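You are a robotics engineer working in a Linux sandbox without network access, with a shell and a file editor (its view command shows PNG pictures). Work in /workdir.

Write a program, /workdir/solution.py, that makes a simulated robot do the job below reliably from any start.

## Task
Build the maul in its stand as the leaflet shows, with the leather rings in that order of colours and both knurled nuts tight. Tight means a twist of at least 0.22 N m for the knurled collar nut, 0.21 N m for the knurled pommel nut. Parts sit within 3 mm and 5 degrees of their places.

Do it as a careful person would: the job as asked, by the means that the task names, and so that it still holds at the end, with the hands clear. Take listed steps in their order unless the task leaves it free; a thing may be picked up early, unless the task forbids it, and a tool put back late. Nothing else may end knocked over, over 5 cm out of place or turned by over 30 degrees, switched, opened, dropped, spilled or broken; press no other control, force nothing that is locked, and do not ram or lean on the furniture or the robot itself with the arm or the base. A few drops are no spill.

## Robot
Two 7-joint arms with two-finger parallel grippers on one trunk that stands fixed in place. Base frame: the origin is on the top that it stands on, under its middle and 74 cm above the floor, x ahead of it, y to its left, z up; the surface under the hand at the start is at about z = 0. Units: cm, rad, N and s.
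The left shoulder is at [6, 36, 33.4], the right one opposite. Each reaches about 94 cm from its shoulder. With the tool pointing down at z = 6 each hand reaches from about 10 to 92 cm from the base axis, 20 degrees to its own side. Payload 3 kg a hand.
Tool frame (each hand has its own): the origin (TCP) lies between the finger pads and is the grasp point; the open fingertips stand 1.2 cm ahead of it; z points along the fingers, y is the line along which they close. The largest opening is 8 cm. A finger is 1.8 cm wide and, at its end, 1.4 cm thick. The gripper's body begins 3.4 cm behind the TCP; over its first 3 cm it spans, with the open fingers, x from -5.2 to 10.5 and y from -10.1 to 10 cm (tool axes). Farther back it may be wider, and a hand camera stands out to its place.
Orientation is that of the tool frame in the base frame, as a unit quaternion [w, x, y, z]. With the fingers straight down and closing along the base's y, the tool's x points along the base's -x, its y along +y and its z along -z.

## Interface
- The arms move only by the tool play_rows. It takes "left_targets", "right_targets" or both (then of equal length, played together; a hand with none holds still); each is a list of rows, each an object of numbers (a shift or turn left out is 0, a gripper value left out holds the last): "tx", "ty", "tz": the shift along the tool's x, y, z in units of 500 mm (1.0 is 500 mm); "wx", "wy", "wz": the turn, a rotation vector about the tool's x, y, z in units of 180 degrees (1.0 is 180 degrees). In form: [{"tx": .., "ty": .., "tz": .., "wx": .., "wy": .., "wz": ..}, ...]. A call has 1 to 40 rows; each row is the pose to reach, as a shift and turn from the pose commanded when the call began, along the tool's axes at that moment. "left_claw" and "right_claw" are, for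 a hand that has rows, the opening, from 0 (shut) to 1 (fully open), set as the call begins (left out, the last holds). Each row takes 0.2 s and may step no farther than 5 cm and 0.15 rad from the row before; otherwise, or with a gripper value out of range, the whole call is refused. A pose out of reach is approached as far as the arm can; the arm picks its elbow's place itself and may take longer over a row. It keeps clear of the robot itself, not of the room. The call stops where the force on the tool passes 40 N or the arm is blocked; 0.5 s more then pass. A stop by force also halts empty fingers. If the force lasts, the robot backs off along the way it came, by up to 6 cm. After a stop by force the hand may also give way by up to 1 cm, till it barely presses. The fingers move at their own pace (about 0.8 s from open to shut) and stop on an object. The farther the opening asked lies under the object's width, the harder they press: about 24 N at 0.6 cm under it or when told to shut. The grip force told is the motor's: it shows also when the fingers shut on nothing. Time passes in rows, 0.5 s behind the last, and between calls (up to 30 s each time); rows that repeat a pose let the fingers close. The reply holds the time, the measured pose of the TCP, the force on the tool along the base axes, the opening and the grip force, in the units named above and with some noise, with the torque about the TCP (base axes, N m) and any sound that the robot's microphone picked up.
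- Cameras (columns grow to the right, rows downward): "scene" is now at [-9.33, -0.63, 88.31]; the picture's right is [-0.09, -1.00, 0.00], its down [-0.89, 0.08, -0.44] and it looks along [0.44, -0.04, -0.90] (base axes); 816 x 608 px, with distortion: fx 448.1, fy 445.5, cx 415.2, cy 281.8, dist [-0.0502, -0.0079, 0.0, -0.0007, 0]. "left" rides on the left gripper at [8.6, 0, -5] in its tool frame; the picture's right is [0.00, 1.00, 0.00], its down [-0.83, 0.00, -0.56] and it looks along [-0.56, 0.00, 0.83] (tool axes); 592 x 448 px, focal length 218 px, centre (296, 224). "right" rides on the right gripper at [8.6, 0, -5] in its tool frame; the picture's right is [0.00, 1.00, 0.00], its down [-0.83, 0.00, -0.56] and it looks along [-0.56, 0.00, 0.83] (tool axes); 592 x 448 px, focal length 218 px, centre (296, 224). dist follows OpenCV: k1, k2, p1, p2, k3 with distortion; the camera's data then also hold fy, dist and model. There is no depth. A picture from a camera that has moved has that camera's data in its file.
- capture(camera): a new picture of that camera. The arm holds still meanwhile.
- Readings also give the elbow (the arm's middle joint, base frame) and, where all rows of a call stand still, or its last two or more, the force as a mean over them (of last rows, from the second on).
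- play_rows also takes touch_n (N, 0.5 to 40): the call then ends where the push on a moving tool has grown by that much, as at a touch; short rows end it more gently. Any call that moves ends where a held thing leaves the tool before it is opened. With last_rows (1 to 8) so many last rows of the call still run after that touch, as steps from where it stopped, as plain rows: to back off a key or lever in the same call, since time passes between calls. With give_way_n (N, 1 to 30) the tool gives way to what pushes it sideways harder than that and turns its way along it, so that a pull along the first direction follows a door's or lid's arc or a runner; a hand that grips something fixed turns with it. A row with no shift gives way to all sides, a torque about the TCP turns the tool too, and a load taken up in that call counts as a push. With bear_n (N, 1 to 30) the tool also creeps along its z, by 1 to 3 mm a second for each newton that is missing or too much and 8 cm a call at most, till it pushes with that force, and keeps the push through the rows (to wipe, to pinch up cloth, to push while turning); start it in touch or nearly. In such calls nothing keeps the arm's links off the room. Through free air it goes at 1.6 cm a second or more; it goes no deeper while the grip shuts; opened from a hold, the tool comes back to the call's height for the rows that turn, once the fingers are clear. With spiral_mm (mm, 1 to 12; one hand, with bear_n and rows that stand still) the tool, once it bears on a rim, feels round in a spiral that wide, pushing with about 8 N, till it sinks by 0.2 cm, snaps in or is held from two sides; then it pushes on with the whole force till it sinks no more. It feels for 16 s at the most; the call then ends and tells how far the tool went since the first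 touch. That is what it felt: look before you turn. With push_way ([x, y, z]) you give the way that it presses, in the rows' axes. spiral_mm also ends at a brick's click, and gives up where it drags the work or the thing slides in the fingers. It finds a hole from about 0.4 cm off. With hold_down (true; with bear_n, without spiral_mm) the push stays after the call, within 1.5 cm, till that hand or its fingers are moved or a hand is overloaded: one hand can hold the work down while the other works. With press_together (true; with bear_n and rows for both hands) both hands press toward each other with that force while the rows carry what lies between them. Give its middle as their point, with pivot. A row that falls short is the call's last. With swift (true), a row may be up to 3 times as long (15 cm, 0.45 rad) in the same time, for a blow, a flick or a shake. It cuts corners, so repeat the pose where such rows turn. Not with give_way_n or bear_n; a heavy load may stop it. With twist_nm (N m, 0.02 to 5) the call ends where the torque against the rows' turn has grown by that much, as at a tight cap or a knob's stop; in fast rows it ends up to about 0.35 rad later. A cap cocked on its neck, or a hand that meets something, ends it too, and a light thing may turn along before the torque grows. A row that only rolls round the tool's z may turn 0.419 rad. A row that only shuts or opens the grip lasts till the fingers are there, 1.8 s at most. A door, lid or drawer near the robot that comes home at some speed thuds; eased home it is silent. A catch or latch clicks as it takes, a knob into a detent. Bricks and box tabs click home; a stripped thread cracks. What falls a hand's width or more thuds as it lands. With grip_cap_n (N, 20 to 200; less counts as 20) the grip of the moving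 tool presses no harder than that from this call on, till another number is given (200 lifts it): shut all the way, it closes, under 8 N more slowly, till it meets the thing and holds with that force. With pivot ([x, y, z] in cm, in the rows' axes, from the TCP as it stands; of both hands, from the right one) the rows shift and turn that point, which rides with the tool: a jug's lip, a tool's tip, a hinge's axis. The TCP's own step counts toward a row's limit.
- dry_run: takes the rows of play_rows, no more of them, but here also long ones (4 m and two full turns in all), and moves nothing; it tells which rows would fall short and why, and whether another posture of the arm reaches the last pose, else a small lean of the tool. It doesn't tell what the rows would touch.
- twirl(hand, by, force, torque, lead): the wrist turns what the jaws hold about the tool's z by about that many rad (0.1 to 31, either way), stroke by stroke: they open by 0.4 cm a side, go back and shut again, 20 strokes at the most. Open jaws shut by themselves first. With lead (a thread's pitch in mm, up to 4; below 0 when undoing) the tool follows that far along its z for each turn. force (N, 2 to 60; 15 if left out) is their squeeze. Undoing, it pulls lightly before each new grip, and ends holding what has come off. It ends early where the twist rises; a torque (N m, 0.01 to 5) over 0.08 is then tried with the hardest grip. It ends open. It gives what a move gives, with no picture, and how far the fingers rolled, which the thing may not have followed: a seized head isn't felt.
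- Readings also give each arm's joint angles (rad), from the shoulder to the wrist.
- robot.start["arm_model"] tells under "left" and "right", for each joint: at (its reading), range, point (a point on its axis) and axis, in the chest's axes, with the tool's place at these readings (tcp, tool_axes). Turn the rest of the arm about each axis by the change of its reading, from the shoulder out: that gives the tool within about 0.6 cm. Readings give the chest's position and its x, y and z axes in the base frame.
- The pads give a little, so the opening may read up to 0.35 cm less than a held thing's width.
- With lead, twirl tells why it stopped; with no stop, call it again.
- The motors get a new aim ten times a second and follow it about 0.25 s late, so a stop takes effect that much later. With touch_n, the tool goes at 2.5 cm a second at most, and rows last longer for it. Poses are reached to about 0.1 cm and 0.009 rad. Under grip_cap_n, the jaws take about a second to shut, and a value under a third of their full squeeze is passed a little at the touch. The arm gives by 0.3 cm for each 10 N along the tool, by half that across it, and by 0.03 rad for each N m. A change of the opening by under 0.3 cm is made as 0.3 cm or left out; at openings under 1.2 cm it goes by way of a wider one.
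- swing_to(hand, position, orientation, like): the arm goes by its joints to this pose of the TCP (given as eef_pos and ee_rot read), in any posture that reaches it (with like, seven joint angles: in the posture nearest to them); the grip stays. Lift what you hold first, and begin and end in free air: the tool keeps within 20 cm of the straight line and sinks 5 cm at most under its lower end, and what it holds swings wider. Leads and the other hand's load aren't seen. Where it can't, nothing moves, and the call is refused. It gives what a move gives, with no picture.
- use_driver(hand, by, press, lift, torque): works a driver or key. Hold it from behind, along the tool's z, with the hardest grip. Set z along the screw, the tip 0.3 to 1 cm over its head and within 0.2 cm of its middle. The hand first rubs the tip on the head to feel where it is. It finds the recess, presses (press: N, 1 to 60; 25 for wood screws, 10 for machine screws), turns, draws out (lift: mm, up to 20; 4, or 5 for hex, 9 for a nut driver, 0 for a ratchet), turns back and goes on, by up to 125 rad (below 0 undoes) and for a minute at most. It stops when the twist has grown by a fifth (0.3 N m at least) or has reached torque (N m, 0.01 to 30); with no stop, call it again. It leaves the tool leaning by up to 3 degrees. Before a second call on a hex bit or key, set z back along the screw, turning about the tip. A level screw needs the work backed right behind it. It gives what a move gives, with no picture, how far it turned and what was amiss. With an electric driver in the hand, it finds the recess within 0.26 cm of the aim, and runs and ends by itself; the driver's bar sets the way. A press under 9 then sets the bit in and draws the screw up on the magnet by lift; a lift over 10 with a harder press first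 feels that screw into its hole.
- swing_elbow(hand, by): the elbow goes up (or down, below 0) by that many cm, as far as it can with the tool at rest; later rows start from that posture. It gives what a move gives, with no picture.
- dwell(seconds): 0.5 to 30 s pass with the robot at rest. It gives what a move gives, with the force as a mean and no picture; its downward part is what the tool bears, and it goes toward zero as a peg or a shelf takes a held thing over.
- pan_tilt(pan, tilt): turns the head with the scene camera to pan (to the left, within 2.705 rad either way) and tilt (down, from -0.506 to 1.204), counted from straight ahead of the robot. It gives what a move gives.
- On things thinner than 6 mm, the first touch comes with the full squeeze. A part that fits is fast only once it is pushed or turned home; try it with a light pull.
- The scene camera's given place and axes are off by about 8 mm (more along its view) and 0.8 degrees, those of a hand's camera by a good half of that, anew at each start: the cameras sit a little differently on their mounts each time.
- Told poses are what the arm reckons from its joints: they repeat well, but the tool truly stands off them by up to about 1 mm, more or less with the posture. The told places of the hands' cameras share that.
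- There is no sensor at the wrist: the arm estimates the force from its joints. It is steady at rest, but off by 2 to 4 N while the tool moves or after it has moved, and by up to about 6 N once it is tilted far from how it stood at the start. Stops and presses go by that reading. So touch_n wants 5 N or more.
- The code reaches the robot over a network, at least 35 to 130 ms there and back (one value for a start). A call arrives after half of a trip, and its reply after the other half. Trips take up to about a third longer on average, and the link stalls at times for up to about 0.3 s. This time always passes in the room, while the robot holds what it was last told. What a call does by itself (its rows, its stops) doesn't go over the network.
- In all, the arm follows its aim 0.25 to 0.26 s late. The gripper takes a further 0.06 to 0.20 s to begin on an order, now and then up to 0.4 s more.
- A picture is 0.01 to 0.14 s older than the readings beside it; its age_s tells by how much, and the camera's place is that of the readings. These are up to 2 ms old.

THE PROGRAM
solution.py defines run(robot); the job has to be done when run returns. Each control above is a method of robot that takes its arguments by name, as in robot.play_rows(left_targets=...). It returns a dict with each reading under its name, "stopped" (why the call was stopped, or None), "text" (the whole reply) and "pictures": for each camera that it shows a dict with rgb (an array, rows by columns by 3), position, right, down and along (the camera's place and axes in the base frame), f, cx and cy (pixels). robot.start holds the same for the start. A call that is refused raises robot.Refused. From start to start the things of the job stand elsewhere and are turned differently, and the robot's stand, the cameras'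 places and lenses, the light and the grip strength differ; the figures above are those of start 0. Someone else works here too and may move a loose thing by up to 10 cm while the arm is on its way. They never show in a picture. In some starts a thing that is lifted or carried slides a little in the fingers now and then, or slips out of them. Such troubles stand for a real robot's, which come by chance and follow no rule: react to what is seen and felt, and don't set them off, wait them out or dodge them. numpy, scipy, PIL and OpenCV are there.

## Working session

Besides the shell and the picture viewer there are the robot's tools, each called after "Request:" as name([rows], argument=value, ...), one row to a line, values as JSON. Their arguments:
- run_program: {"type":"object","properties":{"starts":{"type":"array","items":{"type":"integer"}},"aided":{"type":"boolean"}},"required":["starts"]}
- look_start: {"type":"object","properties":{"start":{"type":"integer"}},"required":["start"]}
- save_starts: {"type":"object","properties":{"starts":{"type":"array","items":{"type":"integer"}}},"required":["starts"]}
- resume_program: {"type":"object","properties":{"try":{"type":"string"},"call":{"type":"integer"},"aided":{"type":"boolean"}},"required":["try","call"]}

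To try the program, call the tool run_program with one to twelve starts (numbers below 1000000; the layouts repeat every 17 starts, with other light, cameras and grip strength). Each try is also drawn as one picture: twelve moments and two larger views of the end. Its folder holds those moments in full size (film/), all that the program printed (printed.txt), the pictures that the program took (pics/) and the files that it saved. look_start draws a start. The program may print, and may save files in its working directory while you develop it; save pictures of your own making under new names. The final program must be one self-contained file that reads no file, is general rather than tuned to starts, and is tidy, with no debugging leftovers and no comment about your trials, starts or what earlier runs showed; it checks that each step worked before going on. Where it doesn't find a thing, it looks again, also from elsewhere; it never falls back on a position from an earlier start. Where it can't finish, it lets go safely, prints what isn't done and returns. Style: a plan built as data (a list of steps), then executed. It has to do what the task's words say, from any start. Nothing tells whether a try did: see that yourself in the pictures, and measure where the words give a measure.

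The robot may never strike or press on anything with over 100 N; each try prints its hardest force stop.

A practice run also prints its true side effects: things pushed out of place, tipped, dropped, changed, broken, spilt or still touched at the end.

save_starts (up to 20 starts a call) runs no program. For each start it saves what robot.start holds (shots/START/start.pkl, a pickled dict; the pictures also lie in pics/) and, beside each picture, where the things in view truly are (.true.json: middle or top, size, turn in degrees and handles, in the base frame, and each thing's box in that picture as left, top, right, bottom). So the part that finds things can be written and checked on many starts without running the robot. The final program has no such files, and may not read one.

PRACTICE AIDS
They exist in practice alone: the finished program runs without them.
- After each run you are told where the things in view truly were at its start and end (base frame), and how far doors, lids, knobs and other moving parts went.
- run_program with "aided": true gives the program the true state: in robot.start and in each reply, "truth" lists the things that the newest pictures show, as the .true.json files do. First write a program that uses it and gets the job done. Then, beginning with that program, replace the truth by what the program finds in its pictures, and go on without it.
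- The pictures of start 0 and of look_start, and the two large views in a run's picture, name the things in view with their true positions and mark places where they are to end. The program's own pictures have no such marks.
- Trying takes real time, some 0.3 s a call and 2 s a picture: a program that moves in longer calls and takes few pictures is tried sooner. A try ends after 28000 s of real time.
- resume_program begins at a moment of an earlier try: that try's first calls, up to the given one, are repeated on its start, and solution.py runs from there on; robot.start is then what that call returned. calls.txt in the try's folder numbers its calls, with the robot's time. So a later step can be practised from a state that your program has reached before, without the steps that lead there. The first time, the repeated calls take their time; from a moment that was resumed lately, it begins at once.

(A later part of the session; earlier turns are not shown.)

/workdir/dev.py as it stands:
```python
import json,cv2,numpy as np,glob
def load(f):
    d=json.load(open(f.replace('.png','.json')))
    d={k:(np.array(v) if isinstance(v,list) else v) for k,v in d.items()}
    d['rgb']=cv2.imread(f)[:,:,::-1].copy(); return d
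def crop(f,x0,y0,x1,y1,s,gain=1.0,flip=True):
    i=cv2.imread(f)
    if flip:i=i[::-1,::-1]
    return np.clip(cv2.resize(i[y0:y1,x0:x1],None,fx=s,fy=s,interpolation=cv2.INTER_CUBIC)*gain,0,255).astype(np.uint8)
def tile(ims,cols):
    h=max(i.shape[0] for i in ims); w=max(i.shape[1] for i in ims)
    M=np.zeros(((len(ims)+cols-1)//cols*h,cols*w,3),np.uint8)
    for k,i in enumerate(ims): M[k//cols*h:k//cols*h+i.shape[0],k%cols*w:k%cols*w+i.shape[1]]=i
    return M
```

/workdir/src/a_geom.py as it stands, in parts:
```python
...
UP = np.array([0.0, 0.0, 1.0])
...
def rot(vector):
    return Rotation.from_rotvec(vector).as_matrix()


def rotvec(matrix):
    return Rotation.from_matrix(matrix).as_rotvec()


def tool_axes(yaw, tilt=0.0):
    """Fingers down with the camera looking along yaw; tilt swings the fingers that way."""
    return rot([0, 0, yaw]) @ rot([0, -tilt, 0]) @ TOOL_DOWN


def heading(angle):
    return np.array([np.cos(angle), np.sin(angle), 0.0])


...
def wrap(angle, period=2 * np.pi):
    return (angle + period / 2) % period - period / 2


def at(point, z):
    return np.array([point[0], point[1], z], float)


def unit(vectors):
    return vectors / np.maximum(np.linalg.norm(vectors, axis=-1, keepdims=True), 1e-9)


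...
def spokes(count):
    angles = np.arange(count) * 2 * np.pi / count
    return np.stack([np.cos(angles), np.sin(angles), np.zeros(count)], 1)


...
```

```bash
cd /workdir; cat $(ls -d runs/* | tail -1)/printed.txt | head -70
```

```text
 r [30.0, -54.97, 34.99] F [-1.2, -2.8, 2.3] M [0.24, -0.08, 0.04] w 7.99 0.0
[42.  -1.2 34.  -1.2] [0.682, -0.447, 0.478, 2.457, 0.225, 1.098, -0.185] [-1.92, 37.5, 65.1] None
[60.  -1.  34.  -0.5] [0.518, 0.169, 0.513, 1.859, -0.094, 1.138, 0.564] [14.8, 26.3, 63.31] None
[30. -1. 34. -2.] [0.78, -0.841, 0.195, 2.766, 0.155, 1.21, -1.14] [-8.1, 47.7, 60.5] None
[30.   0.5 34.   1. ] [-0.524, -0.822, 0.021, 2.765, 0.017, 1.201, 0.48] [-9.12, 27.1, 60.99] None
[50.  0. 34.  0.] [-0.173, -0.147, 0.168, 2.217, 0.024, 1.075, -0.021] [9.6, 35.19, 65.9] None
[50.  -0.7 34.   0. ] [0.14, -0.169, 0.538, 2.213, 0.098, 1.08, 0.625] [7.0, 31.6, 65.7] None
[50.  -0.7 10.   0. ] [0.171, 0.326, 0.492, 2.386, -0.33, 0.492, 0.934] [22.09, 29.2, 60.99] None
[28.  -0.7 10.   0. ] [-0.161, -0.325, 1.148, 3.032, 0.892, 0.384, 0.112] [0.4, 27.51, 64.41] None
[22.  -0.7 10.   0. ] [-0.304, -1.222, 1.613, 3.033, 1.573, 1.222, -0.19] [-20.0, 19.21, 43.9] None
[42.  0. 34.  0.] [-0.304, -1.222, 1.611, 3.033, 1.571, 1.22, -0.19] [-20.0, 19.21, 43.9] None
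arrive [ 0.03 -0.02 -0.1 ] [ 0.009  0.001 -0.   ]
(0, 0, -2) [ 0.02  0.   -0.04] [ 0.008  0.004 -0.   ]
(0, 0, -2) [ 0.04 -0.03 -0.07] [ 0.009  0.001 -0.   ]
(0, 0, -2) [ 0.06 -0.02 -0.1 ] [ 0.008  0.004 -0.   ]
(0, 0, -0.5) [ 0.07 -0.04 -0.11] [ 0.009  0.001 -0.   ]
(0, 0, -0.5) [ 0.05 -0.04 -0.07] [ 0.009  0.001 -0.   ]
(0, 0, -0.5) [ 0.04 -0.06 -0.04] [ 0.006 -0.    -0.   ]
(0.05, 0, 0) [ 0.   -0.06 -0.03] [ 0.006 -0.    -0.   ]
(0.05, 0, 0) [ 0.05 -0.08 -0.04] [ 0.009  0.001 -0.   ]
(0.05, 0, 0) [ 0.   -0.08 -0.04] [ 0.008 -0.001 -0.   ]
(-0.05, 0, 0) [ 0.05 -0.08 -0.04] [ 0.008 -0.001 -0.   ]
(-0.05, 0, 0) [-0.01 -0.04 -0.05] [ 0.008 -0.001 -0.   ]
(-0.05, 0, 0) [ 0.04 -0.05 -0.05] [ 0.008 -0.001 -0.   ]
(0, 0.05, 0) [ 0.03 -0.01 -0.06] [ 0.008 -0.001 -0.   ]
(0, 0.05, 0) [ 0.03 -0.07 -0.06] [ 0.008 -0.001 -0.   ]
(0, 0, 0) [ 0.03 -0.07 -0.07] [ 0.008 -0.001 -0.   ]
(0, 0, 0) [ 0.03 -0.07 -0.06] [ 0.008 -0.001 -0.   ]
(0, 0, 2) [ 0.   -0.02 -0.08] [ 0.01   0.003 -0.   ]
(0, 0, -2) [ 0.   -0.04 -0.09] [ 0.01   0.003 -0.   ]
(0, 0, 2) [ 0.03 -0.01 -0.1 ] [ 0.01   0.003 -0.   ]
(0, 0, -2) [ 0.03 -0.02 -0.06] [ 0.01   0.003 -0.   ]
(0.05, 0, -1) [ 0.02 -0.04 -0.07] [ 0.007  0.002 -0.   ]
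(-0.05, 0, -1) [ 0.04 -0.02 -0.09] [ 0.007  0.002 -0.   ]
(0, 0.05, -1) [ 0.02 -0.04 -0.07] [ 0.007  0.002 -0.   ]
(0, -0.05, -1) [-0.02  0.01 -0.06] [ 0.009  0.001 -0.   ]
up [ 0.02 -0.06 -0.1 ] [ 0.006 -0.    -0.   ]
slow down [-0.02 -0.06 -0.05] [ 0.006 -0.    -0.   ]
up [ 0.03 -0.03 -0.07] [ 0.006 -0.    -0.   ]
slow down [-0.01 -0.01 -0.08] [ 0.006 -0.    -0.   ]
up [ 0.   -0.05 -0.12] [ 0.006 -0.    -0.   ]
slow down [-0.04  0.02 -0.05] [ 0.006 -0.    -0.   ]
[-0.682 -1.038  1.485  2.498  1.162  1.203 -0.684] 126.3
clock: 127.6
left_eef_pos: [35.97, 4.61, 28.5]
left_ee_rot: [0.001, 0.344, 0.939, 0.0]
left_force: [-0.3, 0.8, 3.2]
left_moment: [-0.03, -0.06, -0.03]
left_width: 7.99
left_grip_force: 0.1
left_joint angles: [-0.501, -0.833, 1.189, 2.447, 0.819, 1.222, -0.518]
left_elbow: [-9.0, 19.1, 56.99]
right_eef_pos: [30.0, -54.95, 34.98]
right_ee_rot: [0.0, 0.0, 1.0, 0.0]
right_force: [-1.7, -2.3, 1.7]
right_moment: [0.23, -0.18, 0.04]
right_width: 7.99
right_grip_force: 0.0
right_joint angles: [-0.143, -0.894, -0.449, 2.716, -0.36, 1.288, -0.33]
right_elbow: [-14.31, -36.7, 58.99]
chest position: [-0.0, 0.01, 33.4]
chest axes: [[1.0, 0.0, 0.0], [0.0, 1.0, 0.0], [0.0, 0.0, 1.0]]
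head pan, tilt: [-0.031, 1.08]
swing [-0.03  0.01  0.  ] [-0.001 -0.002 -0.002]
dn [-0.03  0.01  0.02] [-0.001 -0.002 -0.   ]
[-0.534, -0.794, 1.288, 2.491, 0.866, 1.117, -0.529]
dn [-0.01 -0.03  0.  ] [-0. -0. -0.]
[-0.6, -0.77, 1.415, 2.519, 0.935, 1.023, -0.559]
dn [0.02 0.02 0.04] [-0.001 -0.002 -0.   ]
[-0.689, -0.733, 1.56, 2.532, 0.998, 0.918, -0.586]
```

```bash
cd /workdir; cat > src/b_kin.py <<'E'

# ---------------------------------------------------------------- kinematics


class Chain:
    """Kinematics of one arm; every method takes one set of joint angles or a batch of them."""

    def __init__(self, model, chest, chest_axes):
        self.ref = np.array(model["at"])
        self.low, self.high = np.array(model["range"]).T
        self.points = np.array(model["point"]) @ chest_axes + chest
        self.axes = unit(np.array(model["axis"]) @ chest_axes)
        self.tcp = np.array(model["tcp"]) @ chest_axes + chest
        self.tool_ref = (np.array(model["tool_axes"]) @ chest_axes).T
        self.shoulder = self.points[0]
        self.skew = np.cross(np.eye(3), self.axes[:, None])

    def links(self, q):
        """Turn and shift of each link from the reference posture, the fixed base first."""
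        angle = (np.asarray(q) - self.ref)[..., None, None]
        own = np.eye(3) + np.sin(angle) * self.skew + (1 - np.cos(angle)) * (self.skew @ self.skew)
        moved = self.points[..., None] - own @ self.points[..., None]
        turns = np.zeros(angle.shape[:-3] + (8, 3, 3)) + np.eye(3)
        shifts = np.zeros(angle.shape[:-3] + (8, 3, 1))
        for j in range(7):
            turns[..., j + 1, :, :] = turns[..., j, :, :] @ own[..., j, :, :]
            shifts[..., j + 1, :, :] = shifts[..., j, :, :] + turns[..., j, :, :] @ moved[..., j, :, :]
        return turns, shifts[..., 0]

    def tool(self, q):
        turns, shifts = self.links(q)
        return turns[..., 7, :, :] @ self.tcp + shifts[..., 7, :], turns[..., 7, :, :] @ self.tool_ref
E
cat > t2.py <<'E'
exec(open('src/a_geom.py').read()); exec(open('src/b_kin.py').read())
import pickle
model,log=pickle.load(open('runs/009_start1/log.pkl','rb'))
c=Chain(model['left'],np.array([0,0.01,33.4]),np.eye(3))
for l in log[:4]: print((c.tool(l[3])[0]-l[2][0]).round(2))
def polar(r,a,z,yaw): return at(np.array([6,36,0])+r*heading(a),z),tool_axes(yaw)
def jac(q):
    T,S=c.links(q); ax=(T[:7]@c.axes[...,None])[...,0]; pt=(T[:7]@c.points[...,None])[...,0]+S[:7]; p,R=c.tool(q)
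    return np.concatenate([np.cross(ax,p-pt)/100,ax],1).T,p,R
seq=[[42.,0,34,0],[42,-1.2,34,-1.2],[60,-1.0,34,-.5],[30,-1.0,34,-2],[30,.5,34,1],[50,0,34,0],[50,-.7,34,0],[50,-.7,10,0],[28,-.7,10,0]]
for i in range(len(seq)-1):
    q=np.array(log[i+1][3]); a,b=np.array(seq[i]),np.array(seq[i+1])
    for k in range(1,37):
        P,Q=polar(*(a+(b-a)*k/36))
        for _ in range(3):
            J,p,R=jac(q); q=q+np.linalg.pinv(J)@np.r_[(P-p)/100,rotvec(Q@R.T)]
    print(q.round(3),log[i+2][3])
E
python3 t2.py
```

```text
[0.   0.02 0.04]
[-0.    0.01  0.03]
[ 0.03  0.05 -0.01]
[-0.01  0.05 -0.07]
[ 0.68  -0.445  0.48   2.455  0.225  1.097 -0.185] [0.682, -0.447, 0.478, 2.457, 0.225, 1.098, -0.185]
[ 0.516  0.172  0.515  1.854 -0.093  1.139  0.563] [0.518, 0.169, 0.513, 1.859, -0.094, 1.138, 0.564]
[ 0.77  -0.84   0.205  2.762  0.162  1.214 -1.149] [0.78, -0.841, 0.195, 2.766, 0.155, 1.21, -1.14]
[-0.526 -0.824  0.024  2.765  0.019  1.2    0.483] [-0.524, -0.822, 0.021, 2.765, 0.017, 1.201, 0.48]
[-0.184 -0.149  0.177  2.217  0.03   1.071 -0.023] [-0.173, -0.147, 0.168, 2.217, 0.024, 1.075, -0.021]
[ 0.122 -0.173  0.554  2.216  0.103  1.075  0.621] [0.14, -0.169, 0.538, 2.213, 0.098, 1.08, 0.625]
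[ 0.205  0.321  0.46   2.389 -0.306  0.483  0.918] [0.171, 0.326, 0.492, 2.386, -0.33, 0.492, 0.934]
[ 0.281 -0.213  0.573  3.078  0.446  0.268  0.411] [-0.161, -0.325, 1.148, 3.032, 0.892, 0.384, 0.112]
```

```bash
cd /workdir; ls runs/006_start1/pics/*left.png runs/007_start1/pics/*left.png; python3 - <<'E'
from dev import *
fs=sorted(glob.glob('runs/006_start1/pics/*left.png'))[1:6]+sorted(glob.glob('runs/007_start1/pics/*left.png'))[-2:]
cv2.imwrite('v/a.png',tile([crop(f,216,40,376,330,3,1.5) for f in fs],4))
E
```

```text
runs/006_start1/pics/000_left.png
runs/006_start1/pics/007_left.png
runs/006_start1/pics/010_left.png
runs/006_start1/pics/012_left.png
runs/006_start1/pics/020_left.png
runs/006_start1/pics/023_left.png
runs/006_start1/pics/027_left.png
runs/007_start1/pics/024_left.png
runs/007_start1/pics/044_left.png
runs/007_start1/pics/048_left.png
```

View /workdir/v/a.png

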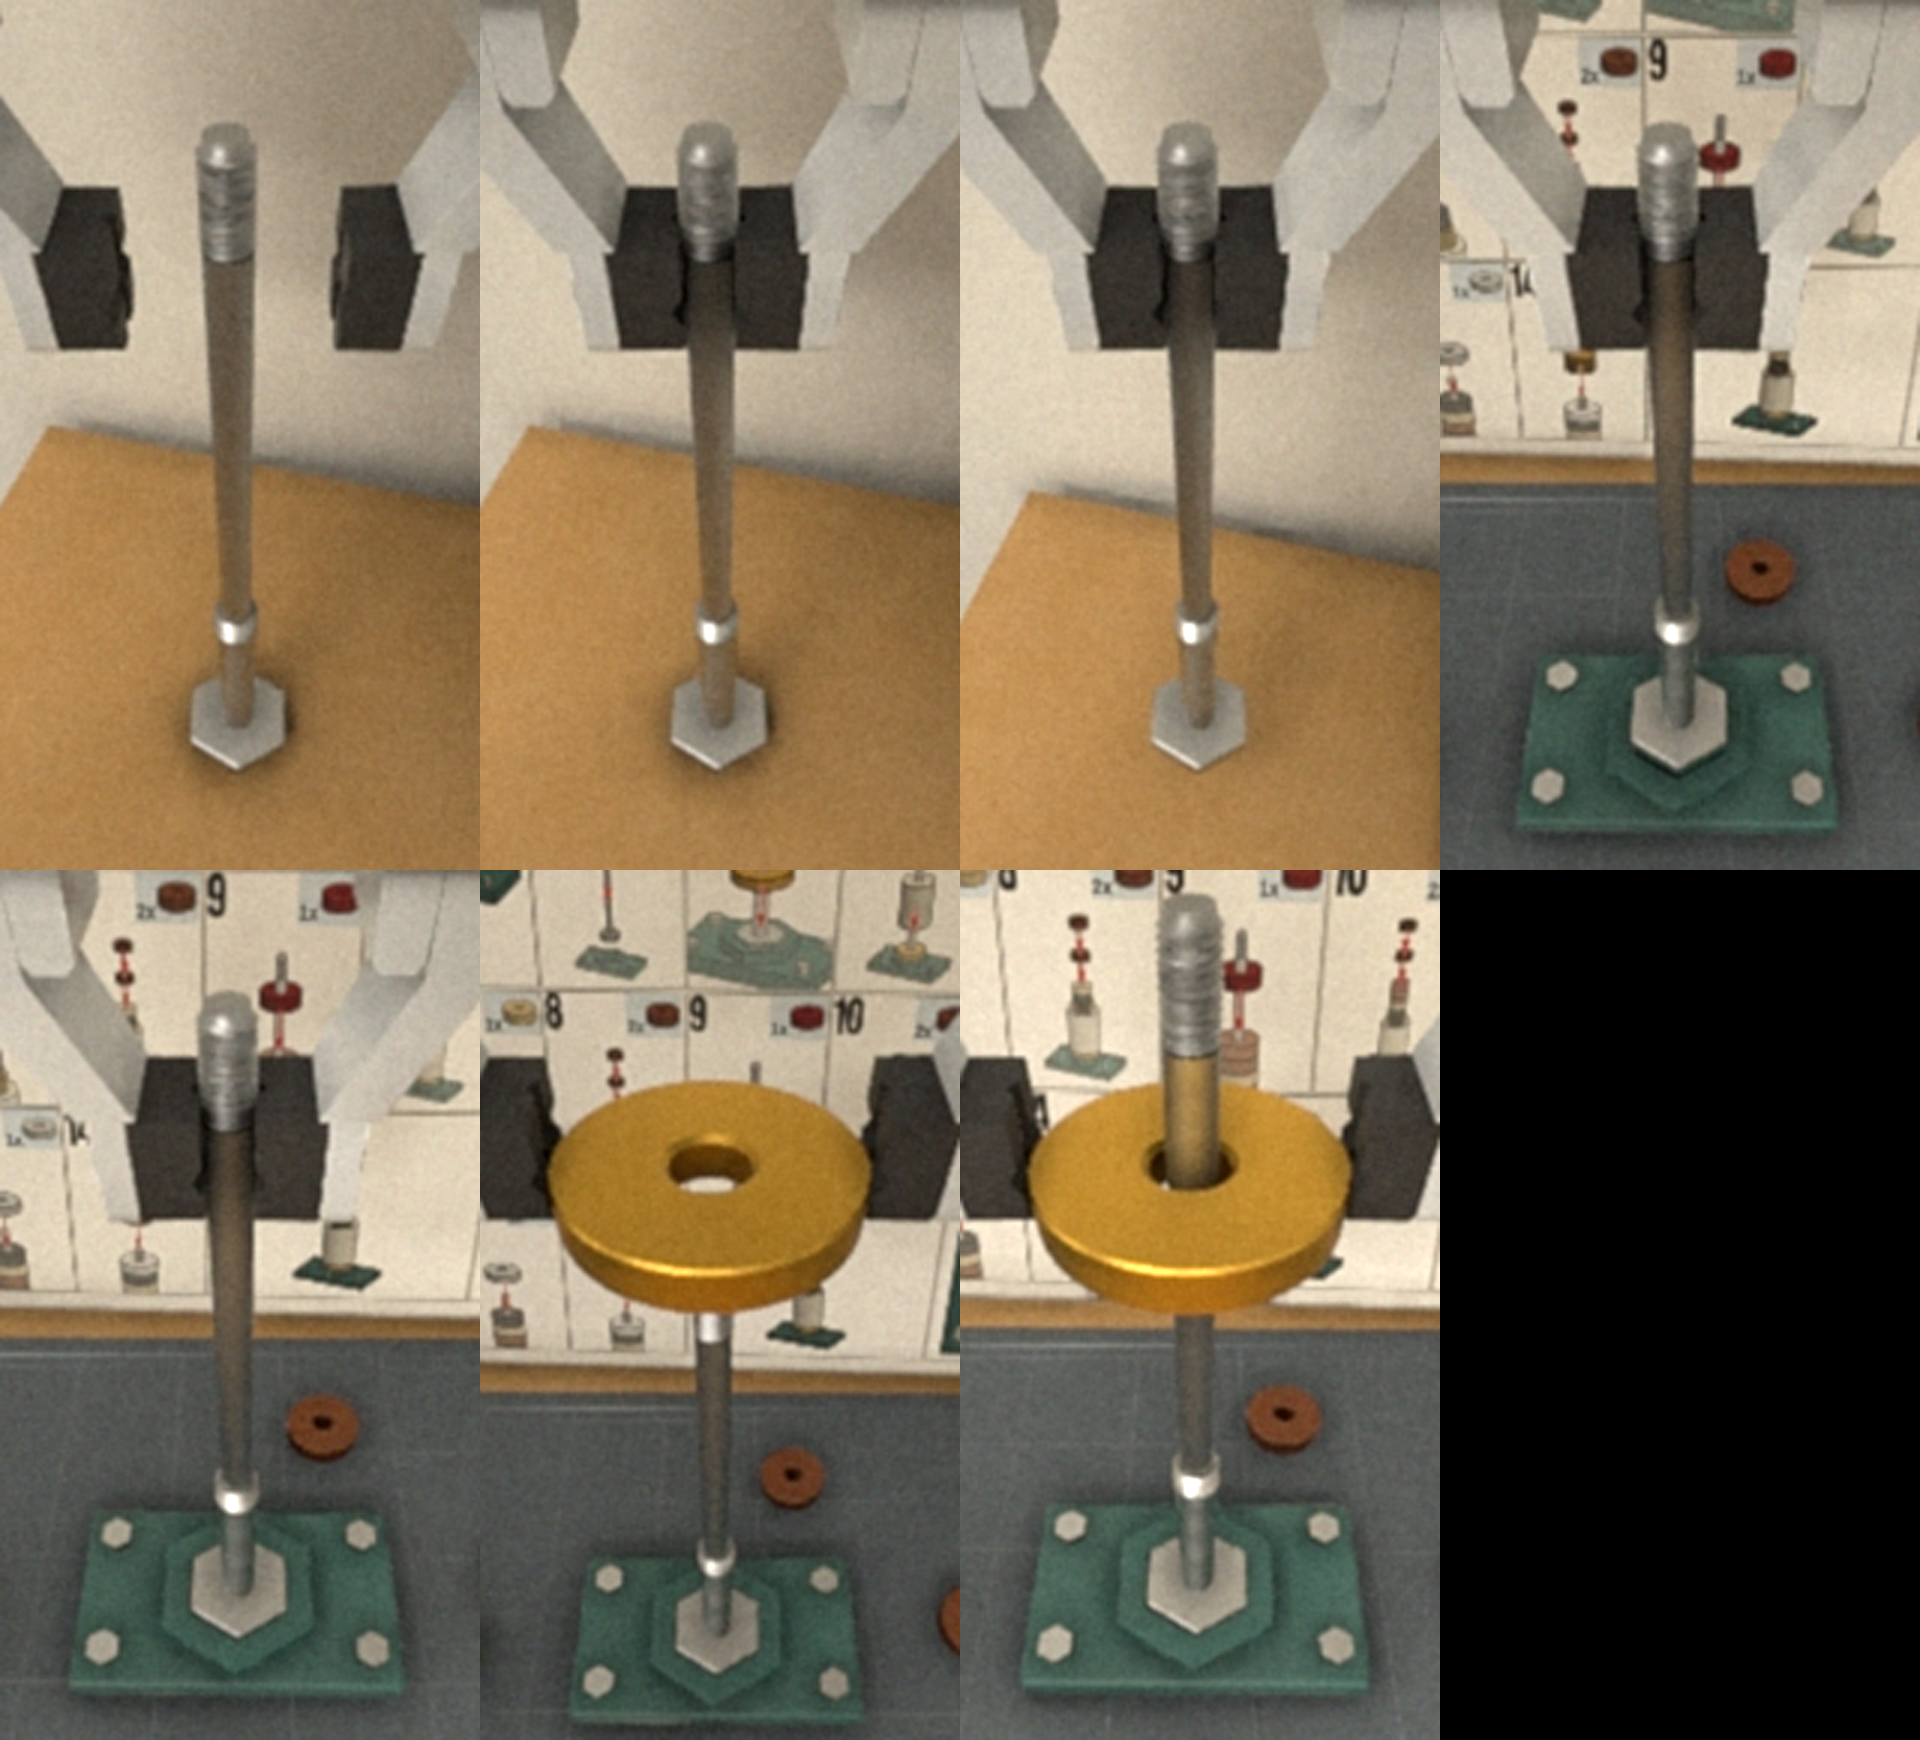

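```bash
cd /workdir; cat > t3.py <<'E'
exec(open('src/a_geom.py').read())
from dev import *
def proj(p,P):
    c=(P-p['position'])@np.stack([p['right'],p['down'],p['along']],1); x=c[...,:2]/c[...,2:]
    k1,k2,p1,p2,k3=p['dist']; r=(x**2).sum(-1,keepdims=True); x=x*(1+k1*r+k2*r*r)
    return x*[p['f'],p['fy']]+[p['cx'],p['cy']]
def ortho(p,x0,x1,y0,y1,z,s):
    X,Y=np.meshgrid(np.arange(x1,x0,-s),np.arange(y1,y0,-s),indexing='ij'); G=np.stack([X,Y,X*0+z],-1)
    uv=proj(p,G).astype(np.float32); return cv2.remap(p['rgb'],uv[...,0],uv[...,1],cv2.INTER_LINEAR),G
ims=[]
for i in range(17):
    p=load(f'shots/{i}/pics/000_scene.png'); T=json.load(open(f'shots/{i}/pics/000_scene.true.json'))['things']
    o,G=ortho(p,5,48,-30,70,1.5,.25); f=o.astype(float)+3
    g=np.log(f[...,1]/f[...,0])+np.log(f[...,1]/f[...,2]); g=cv2.blur(np.minimum(g,np.log(f[...,1]/f[...,0])),(24,16)); k=np.unravel_index(g.argmax(),g.shape)
    m=(np.log(f[...,1]/f[...,0])>g.max()*.6)&(np.linalg.norm(G-G[k],axis=2)<9); c=G[m].mean(0)
    L=[t for t in T if t['name']=='maul leaflet']
    rel=np.array([t['centre'][:2] for t in T if any(n in t['name'] for n in('ring','nut','head','core','washer','butt'))])-c[:2]
    print(i,c[:2].round(1),(np.array(L[0]['centre'])-c)[:2].round(1) if L else None,rel.min(0).round(0),rel.max(0).round(0), [(t['name'],np.round(t['centre']-c,0)) for n in ('scene','right') for t in json.load(open(f'shots/{i}/pics/000_{n}.true.json'))['things'] if 'leaflet' in t['name'] and 'maul' not in t['name']])
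    if i in(0,1,2,3,4,7,8,9,12,14,15,16): ims.append(ortho(p,c[0]-40,c[0]+45,c[1]-80,c[1]+50,0,.25)[0][:340,:520,::-1])
cv2.imwrite('v/a.png',tile(ims,3))
E
python3 t3.py; cat shots/16/pics/000_right.true.json | cut -c1-1500
```

```text
0 [36.2  3.8] [24.2  0.7] [-21. -38.] [16. 19.] []
1 [36.2  4.5] [24.8 -5.1] [-26. -29.] [24. 27.] []
2 [31.2  9.2] [23.3  2.4] [-19. -39.] [12. 33.] []
3 [36.3  4.6] [23.1 -7.4] [-24. -38.] [12. 24.] []
4 [36.1  4.9] [22.9 -9.9] [-18. -38.] [ 9. 25.] []
5 [36.1  4.8] [25.1 -3.8] [-21. -37.] [11. 26.] []
6 [36.6  6.4] [24.9 -0.7] [-19. -28.] [21. 20.] []
7 [36.1  3.6] [23.4  3.4] [-17. -32.] [21. 35.] []
8 [35.   9.2] [25.4  0.5] [-19. -36.] [19. 35.] []
9 [25.3  4.9] [25.1 -0.4] [-26. -28.] [14. 34.] []
10 [34.6  4.3] [26.  -5.3] [-23. -39.] [12. 25.] []
11 [35.9  9.1] [24.6  7.1] [-23. -29.] [ 9. 29.] []
12 [34.4 11.5] [24.4  6.6] [-17. -34.] [10. 34.] []
13 [35.2  6.8] [26.  -4.1] [-21. -34.] [20. 31.] []
14 [28.7 10.9] [26.8 -4. ] [-19. -30.] [22. 27.] []
15 [35.9  8.9] [24.8  1.5] [-18. -37.] [15. 34.] []
16 [34.9 41.3] None [-24. -35.] [23. 29.] []
{"time_s": 0.0, "things": [{"name": "maul core", "centre": [25.0, 52.8, 10.2], "size": [3.4, 3.9, 20.4], "yaw": -45.0, "tilt": 0, "foot_top_z": [0.0, 20.4]}, {"name": "wide brass washer", "centre": [35.3, 70.4, 0.4], "size": [4.8, 4.8, 0.8], "yaw": 66.0, "tilt": 0, "foot_top_z": [0.0, 0.8]}, {"name": "nylon head", "centre": [10.7, 63.7, 3.0], "size": [5.2, 5.2, 6.0], "yaw": -74.0, "tilt": 0, "foot_top_z": [0.0, 6.0]}, {"name": "black leather ring", "centre": [39.4, 23.4, 0.5], "size": [3.2, 3.2, 1.0], "yaw": 54.0, "tilt": 0, "foot_top_z": [0.0, 1.0]}, {"name": "cream leather ring", "centre": [37.9, 6.4, 0.5], "size": [3.2, 3.2, 1.0], "yaw": 169.0, "tilt": 0, "foot_top_z": [0.0, 1.0]}, {"name":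 "brown leather ring", "centre": [27.2, 39.6, 0.5], "size": [3.2, 3.2, 1.0], "yaw": -50.0, "tilt": 0, "foot_top_z": [0.0, 1.0]}, {"name": "brown leather ring", "centre": [41.9, 17.0, 0.5], "size": [3.2, 3.2, 1.0], "yaw": -24.0, "tilt": 0, "foot_top_z": [0.0, 1.0], "box": [383, 0, 416, 19]}, {"name": "red leather ring", "centre": [18.8, 48.1, 0.5], "size": [3.2, 3.2, 1.0], "yaw": 73.0, "tilt": 0, "foot_top_z": [0.0, 1.0]}, {"name": "brown leather ring", "centre": [41.7, 50.8, 0.5], "size": [3.2, 3.2, 1.0], "yaw": -127.0, "tilt": 0, "foot_top_z": [0.0, 1.0]}, {"name": "brown leather ring", "centre": [30.5, 28.3, 0.5], "size": [3.2, 3.2, 1.0], "yaw": -105.0, "tilt": 0, "foot_top_z": [0.0, 1.0]}, {"name": "cream leather ring", "centre": [57.6, 14.8, 0.5], "size": [3.2, 3.2, 1.0], "yaw": -126
```

View /workdir/v/a.png

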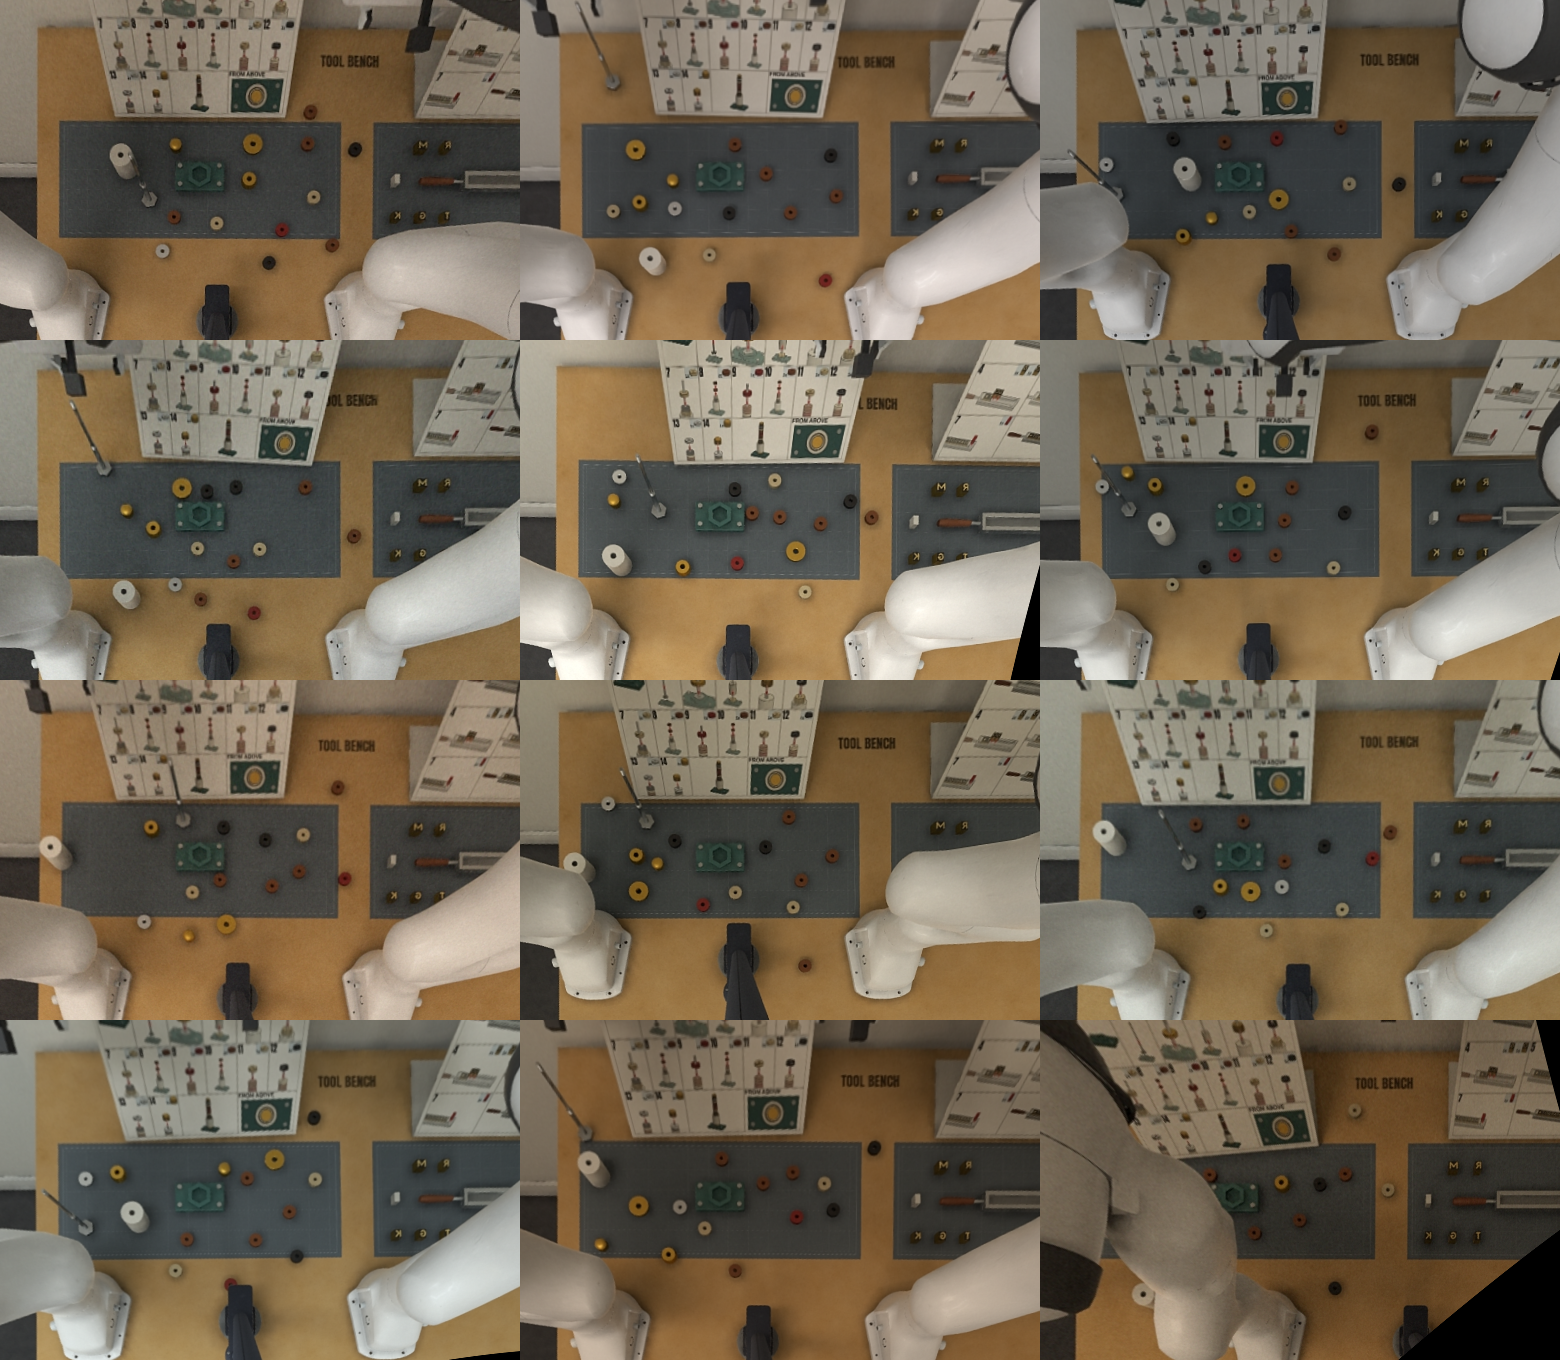

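```bash
cd /workdir
cat >> src/b_kin.py <<'E'

    def solve(self, q, pos, axes, rounds):
        """Smallest joint change that brings the tool to a pose; also the miss in cm and the agility."""
        for step in range(rounds + 1):
            turns, shifts = self.links(q)
            tcp = turns[:, 7] @ self.tcp + shifts[:, 7]
            twist = rotvec(axes @ (turns[:, 7] @ self.tool_ref).transpose(0, 2, 1))
            error = np.concatenate([(pos - tcp) / 40, twist], 1)
            spin = (turns[:, :7] @ self.axes[..., None])[..., 0]
            lever = tcp[:, None] - (turns[:, :7] @ self.points[..., None])[..., 0] - shifts[:, :7]
            jacobian = np.concatenate([np.cross(spin, lever) / 40, spin], 2)
            square = jacobian.transpose(0, 2, 1) @ jacobian
            if step == rounds:
                return q, 40 * np.linalg.norm(error, axis=1), np.sqrt(np.abs(np.linalg.det(square)))
            change = (jacobian @ np.linalg.solve(square + 1e-3 * np.eye(6), error[..., None]))[..., 0]
            q = q + change / np.maximum(1, np.abs(change).max(1, keepdims=True) / 0.4)
            middle = (self.low[6] + self.high[6]) / 2
            if rounds > 10:
                q[:, 6] = middle + wrap(q[:, 6] - middle)
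                q[:, :6] = np.clip(q[:, :6], self.low[:6] + 0.15, self.high[:6] - 0.15)

    def slack(self, q):
        """How far the joint nearest to an end stop is from it."""
        return np.minimum(q - self.low, self.high - q).min(-1)

    def seeds(self, pos, count, rng):
        """Elbow-up postures that face each of the given places, from plain to wide-swung."""
        reach = np.repeat(pos - self.shoulder, count, 0)
        spread = np.tile(np.linspace(0, 1, count) ** 0.5, len(pos))[:, None]
        q = rng.uniform(-1, 1, (len(reach), 7)) * spread * [1.4, 0.9, 1.4, 0.6, 1.6, 0.7, 0.0]
        q += [0.0, 0.1, 0.0, 2.2, 0.0, 1.0, -0.8]
        q[:, 0] += np.arctan2(reach[:, 1], reach[:, 0]) * self.axes[0, 2]
        return q

    def body(self):
        """Balls that wrap the arm in its reference posture, as rows of link, centre and radius."""
        shoulder, _, upper_end, elbow, wrist, _, flange = self.points
        upper = unit(upper_end - shoulder)
        fore = self.axes[4] * np.sign(self.axes[4] @ (wrist - elbow))
        side, hinge, bend, tool = self.axes[1], self.axes[3], self.axes[5], self.tool_ref[:, 2]
        balls = [(0, at(shoulder, z) + [x, y, 0], r) for x, y, z, r in
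                 [(0, 0, 9, 7), (0, 0, 1, 8), (-8, 4, 2, 7), (-8, -4, 2, 7), (-6, 0, 8, 7)]]
        balls += [(1, at(shoulder, z), 6.2) for z in (16, 22)]
        for s in (-1, 1):
            balls += [(1, shoulder + s * 7.5 * side, 6.3), (1, shoulder + s * 3.5 * side - 7 * UP, 6.2),
                      (2, shoulder + s * 3.5 * side + 7 * upper, 6.2), (3, elbow + s * 5.5 * hinge, 6.0),
                      (3, (elbow + shoulder + 25 * upper) / 2 + s * 3 * hinge, 6.0),
                      (4, (elbow + wrist - 30 * fore) / 2 + s * 3 * hinge, 6.0)]
        balls += [(2, shoulder + d * upper, 6.2) for d in (13, 19, 25)]
        balls += [(5, wrist - d * fore + s * bend, r) for d, s, r in
                  [(29, 0, 6.2), (23, 0, 6.2), (18, 3.5, 5.5), (12, 7.5, 4.5), (6, 8.5, 4.5), (0, 7.5, 5.8)]]
        balls += [(6, wrist + 0.5 * bend, 5.6), (6, (wrist + flange) / 2, 5.2), (6, flange - 4 * tool, 5.0),
                  (6, flange + 1.5 * tool, 5.2), (7, flange + 7 * tool, 5.0)]
        hand = [(0, y, z, 3.1) for y in (-7.8, -4, 0, 4, 7.8) for z in (-6, -9)]
        hand += [(-3.3, 0, -7, 2.9), (8.8, 0, -5.3, 2.2), (5.5, 0, -7.3, 1.6), (0, 6, -13, 3.4), (0, -6, -13, 3.4)]
        return balls + self.on_tool(hand)

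    def on_tool(self, balls):
        return [(7, self.tcp + self.tool_ref @ ball[:3], ball[3]) for ball in balls]

    def place(self, balls, q):
        """Centres of the balls in each posture, and their radii."""
        link, centres, radii = map(np.array, zip(*balls))
        turns, shifts = self.links(q)
        return np.einsum("...sij,sj->...si", turns[..., link, :, :], centres) + shifts[..., link, :], radii


def ball_gaps(centres, radii, others, other_radii):
    """Smallest gap between two sets of balls, for each posture."""
    square = ((centres ** 2).sum(-1)[..., None] + (others ** 2).sum(-1)[..., None, :]
              - 2 * centres @ np.swapaxes(others, -1, -2))
    return (np.sqrt(np.maximum(square, 0)) - radii[:, None] - other_radii).min((-1, -2))


def solid(origin, yaw, faces):
    """A convex body from faces given as (outward normal, a point on the face) in its own axes."""
    turn = rot([0, 0, yaw])
    normals = unit(np.array([face[0] for face in faces], float)) @ turn.T
    points = np.array([face[1] for face in faces], float) @ turn.T + at(origin, 0)
    return normals, (normals * points).sum(1)


class Room:
    """What the arms keep clear of: upright posts (x, y, radius, top) and convex solids."""

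    def __init__(self):
        self.posts = {}
        self.solids = {}

    def gaps(self, centres, radii, ignore=()):
        least = np.full(centres.shape[:-1], 50.0)
        for name, (x, y, radius, top) in self.posts.items():
            if name not in ignore:
                out, over = np.hypot(centres[..., 0] - x, centres[..., 1] - y) - radius, centres[..., 2] - top
                outside = np.hypot(np.maximum(out, 0), np.maximum(over, 0))
                least = np.minimum(least, outside + np.minimum(np.maximum(out, over), 0))
        for name, (normals, offsets) in self.solids.items():
            if name not in ignore:
                least = np.minimum(least, (centres @ normals.T - offsets).max(-1))
        return (least - radii).min(-1)
E
cat > t4.py <<'E'
exec(open('src/a_geom.py').read()); exec(open('src/b_kin.py').read())
exec(open('t3.py').read().split('def ortho')[0])
import pickle
ims=[]
for i in (1,16):
    s=pickle.load(open(f'shots/{i}/start.pkl','rb')); p=s['pictures']['scene']; im=cv2.resize(p['rgb'][:,:,::-1],None,fx=1.2,fy=1.2)
    for h in('left','right'):
        c=Chain(s['arm_model'][h],np.array(s['chest position']),np.array(s['chest axes']))
        C,R=c.place(c.body(),np.array(s[h+'_joint angles']))
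        for x,r in zip(C,R):
            d=unit(x-p['position']); a=unit(np.cross(d,[1,0,.1])); b=np.cross(d,a); t=spokes(24)
            cv2.polylines(im,[(proj(p,x+r*(t[:,:1]*a+t[:,1:2]*b))*1.2).astype(np.int32)],True,(0,0,255),1)
    ims.append(im)
s=pickle.load(open(f'shots/3/start.pkl','rb')); c=Chain(s['arm_model']['left'],np.array(s['chest position']),np.array(s['chest axes']))
for f,yaw in(('007',0),('015',-np.pi/2)):
    p=load(f'runs/005_start3/pics/{f}_right.png'); p['dist']=[0]*5; p['fy']=p['f']; im=cv2.resize(p['rgb'][:,:,::-1],None,fx=1.6,fy=1.6)
    q,e,_=c.solve(np.array([[0.2,-0.4,0.7,2.6,0.391,0.883,0.393]]),np.array([[35,3,25.]]),tool_axes(yaw)[None],30)
    C,R=c.place(c.body(),q[0])
    for x,r in zip(C,R):
        d=unit(x-p['position']); a=unit(np.cross(d,[1,0,.1])); b=np.cross(d,a); t=spokes(24)
        cv2.polylines(im,[(proj(p,x+r*(t[:,:1]*a+t[:,1:2]*b))*1.6).astype(np.int32)],True,(0,0,255),1)
    ims.append(im[::-1,::-1])
cv2.imwrite('v/a.png',tile(ims,2))
E
python3 t4.py
```

```text
(no output)
```

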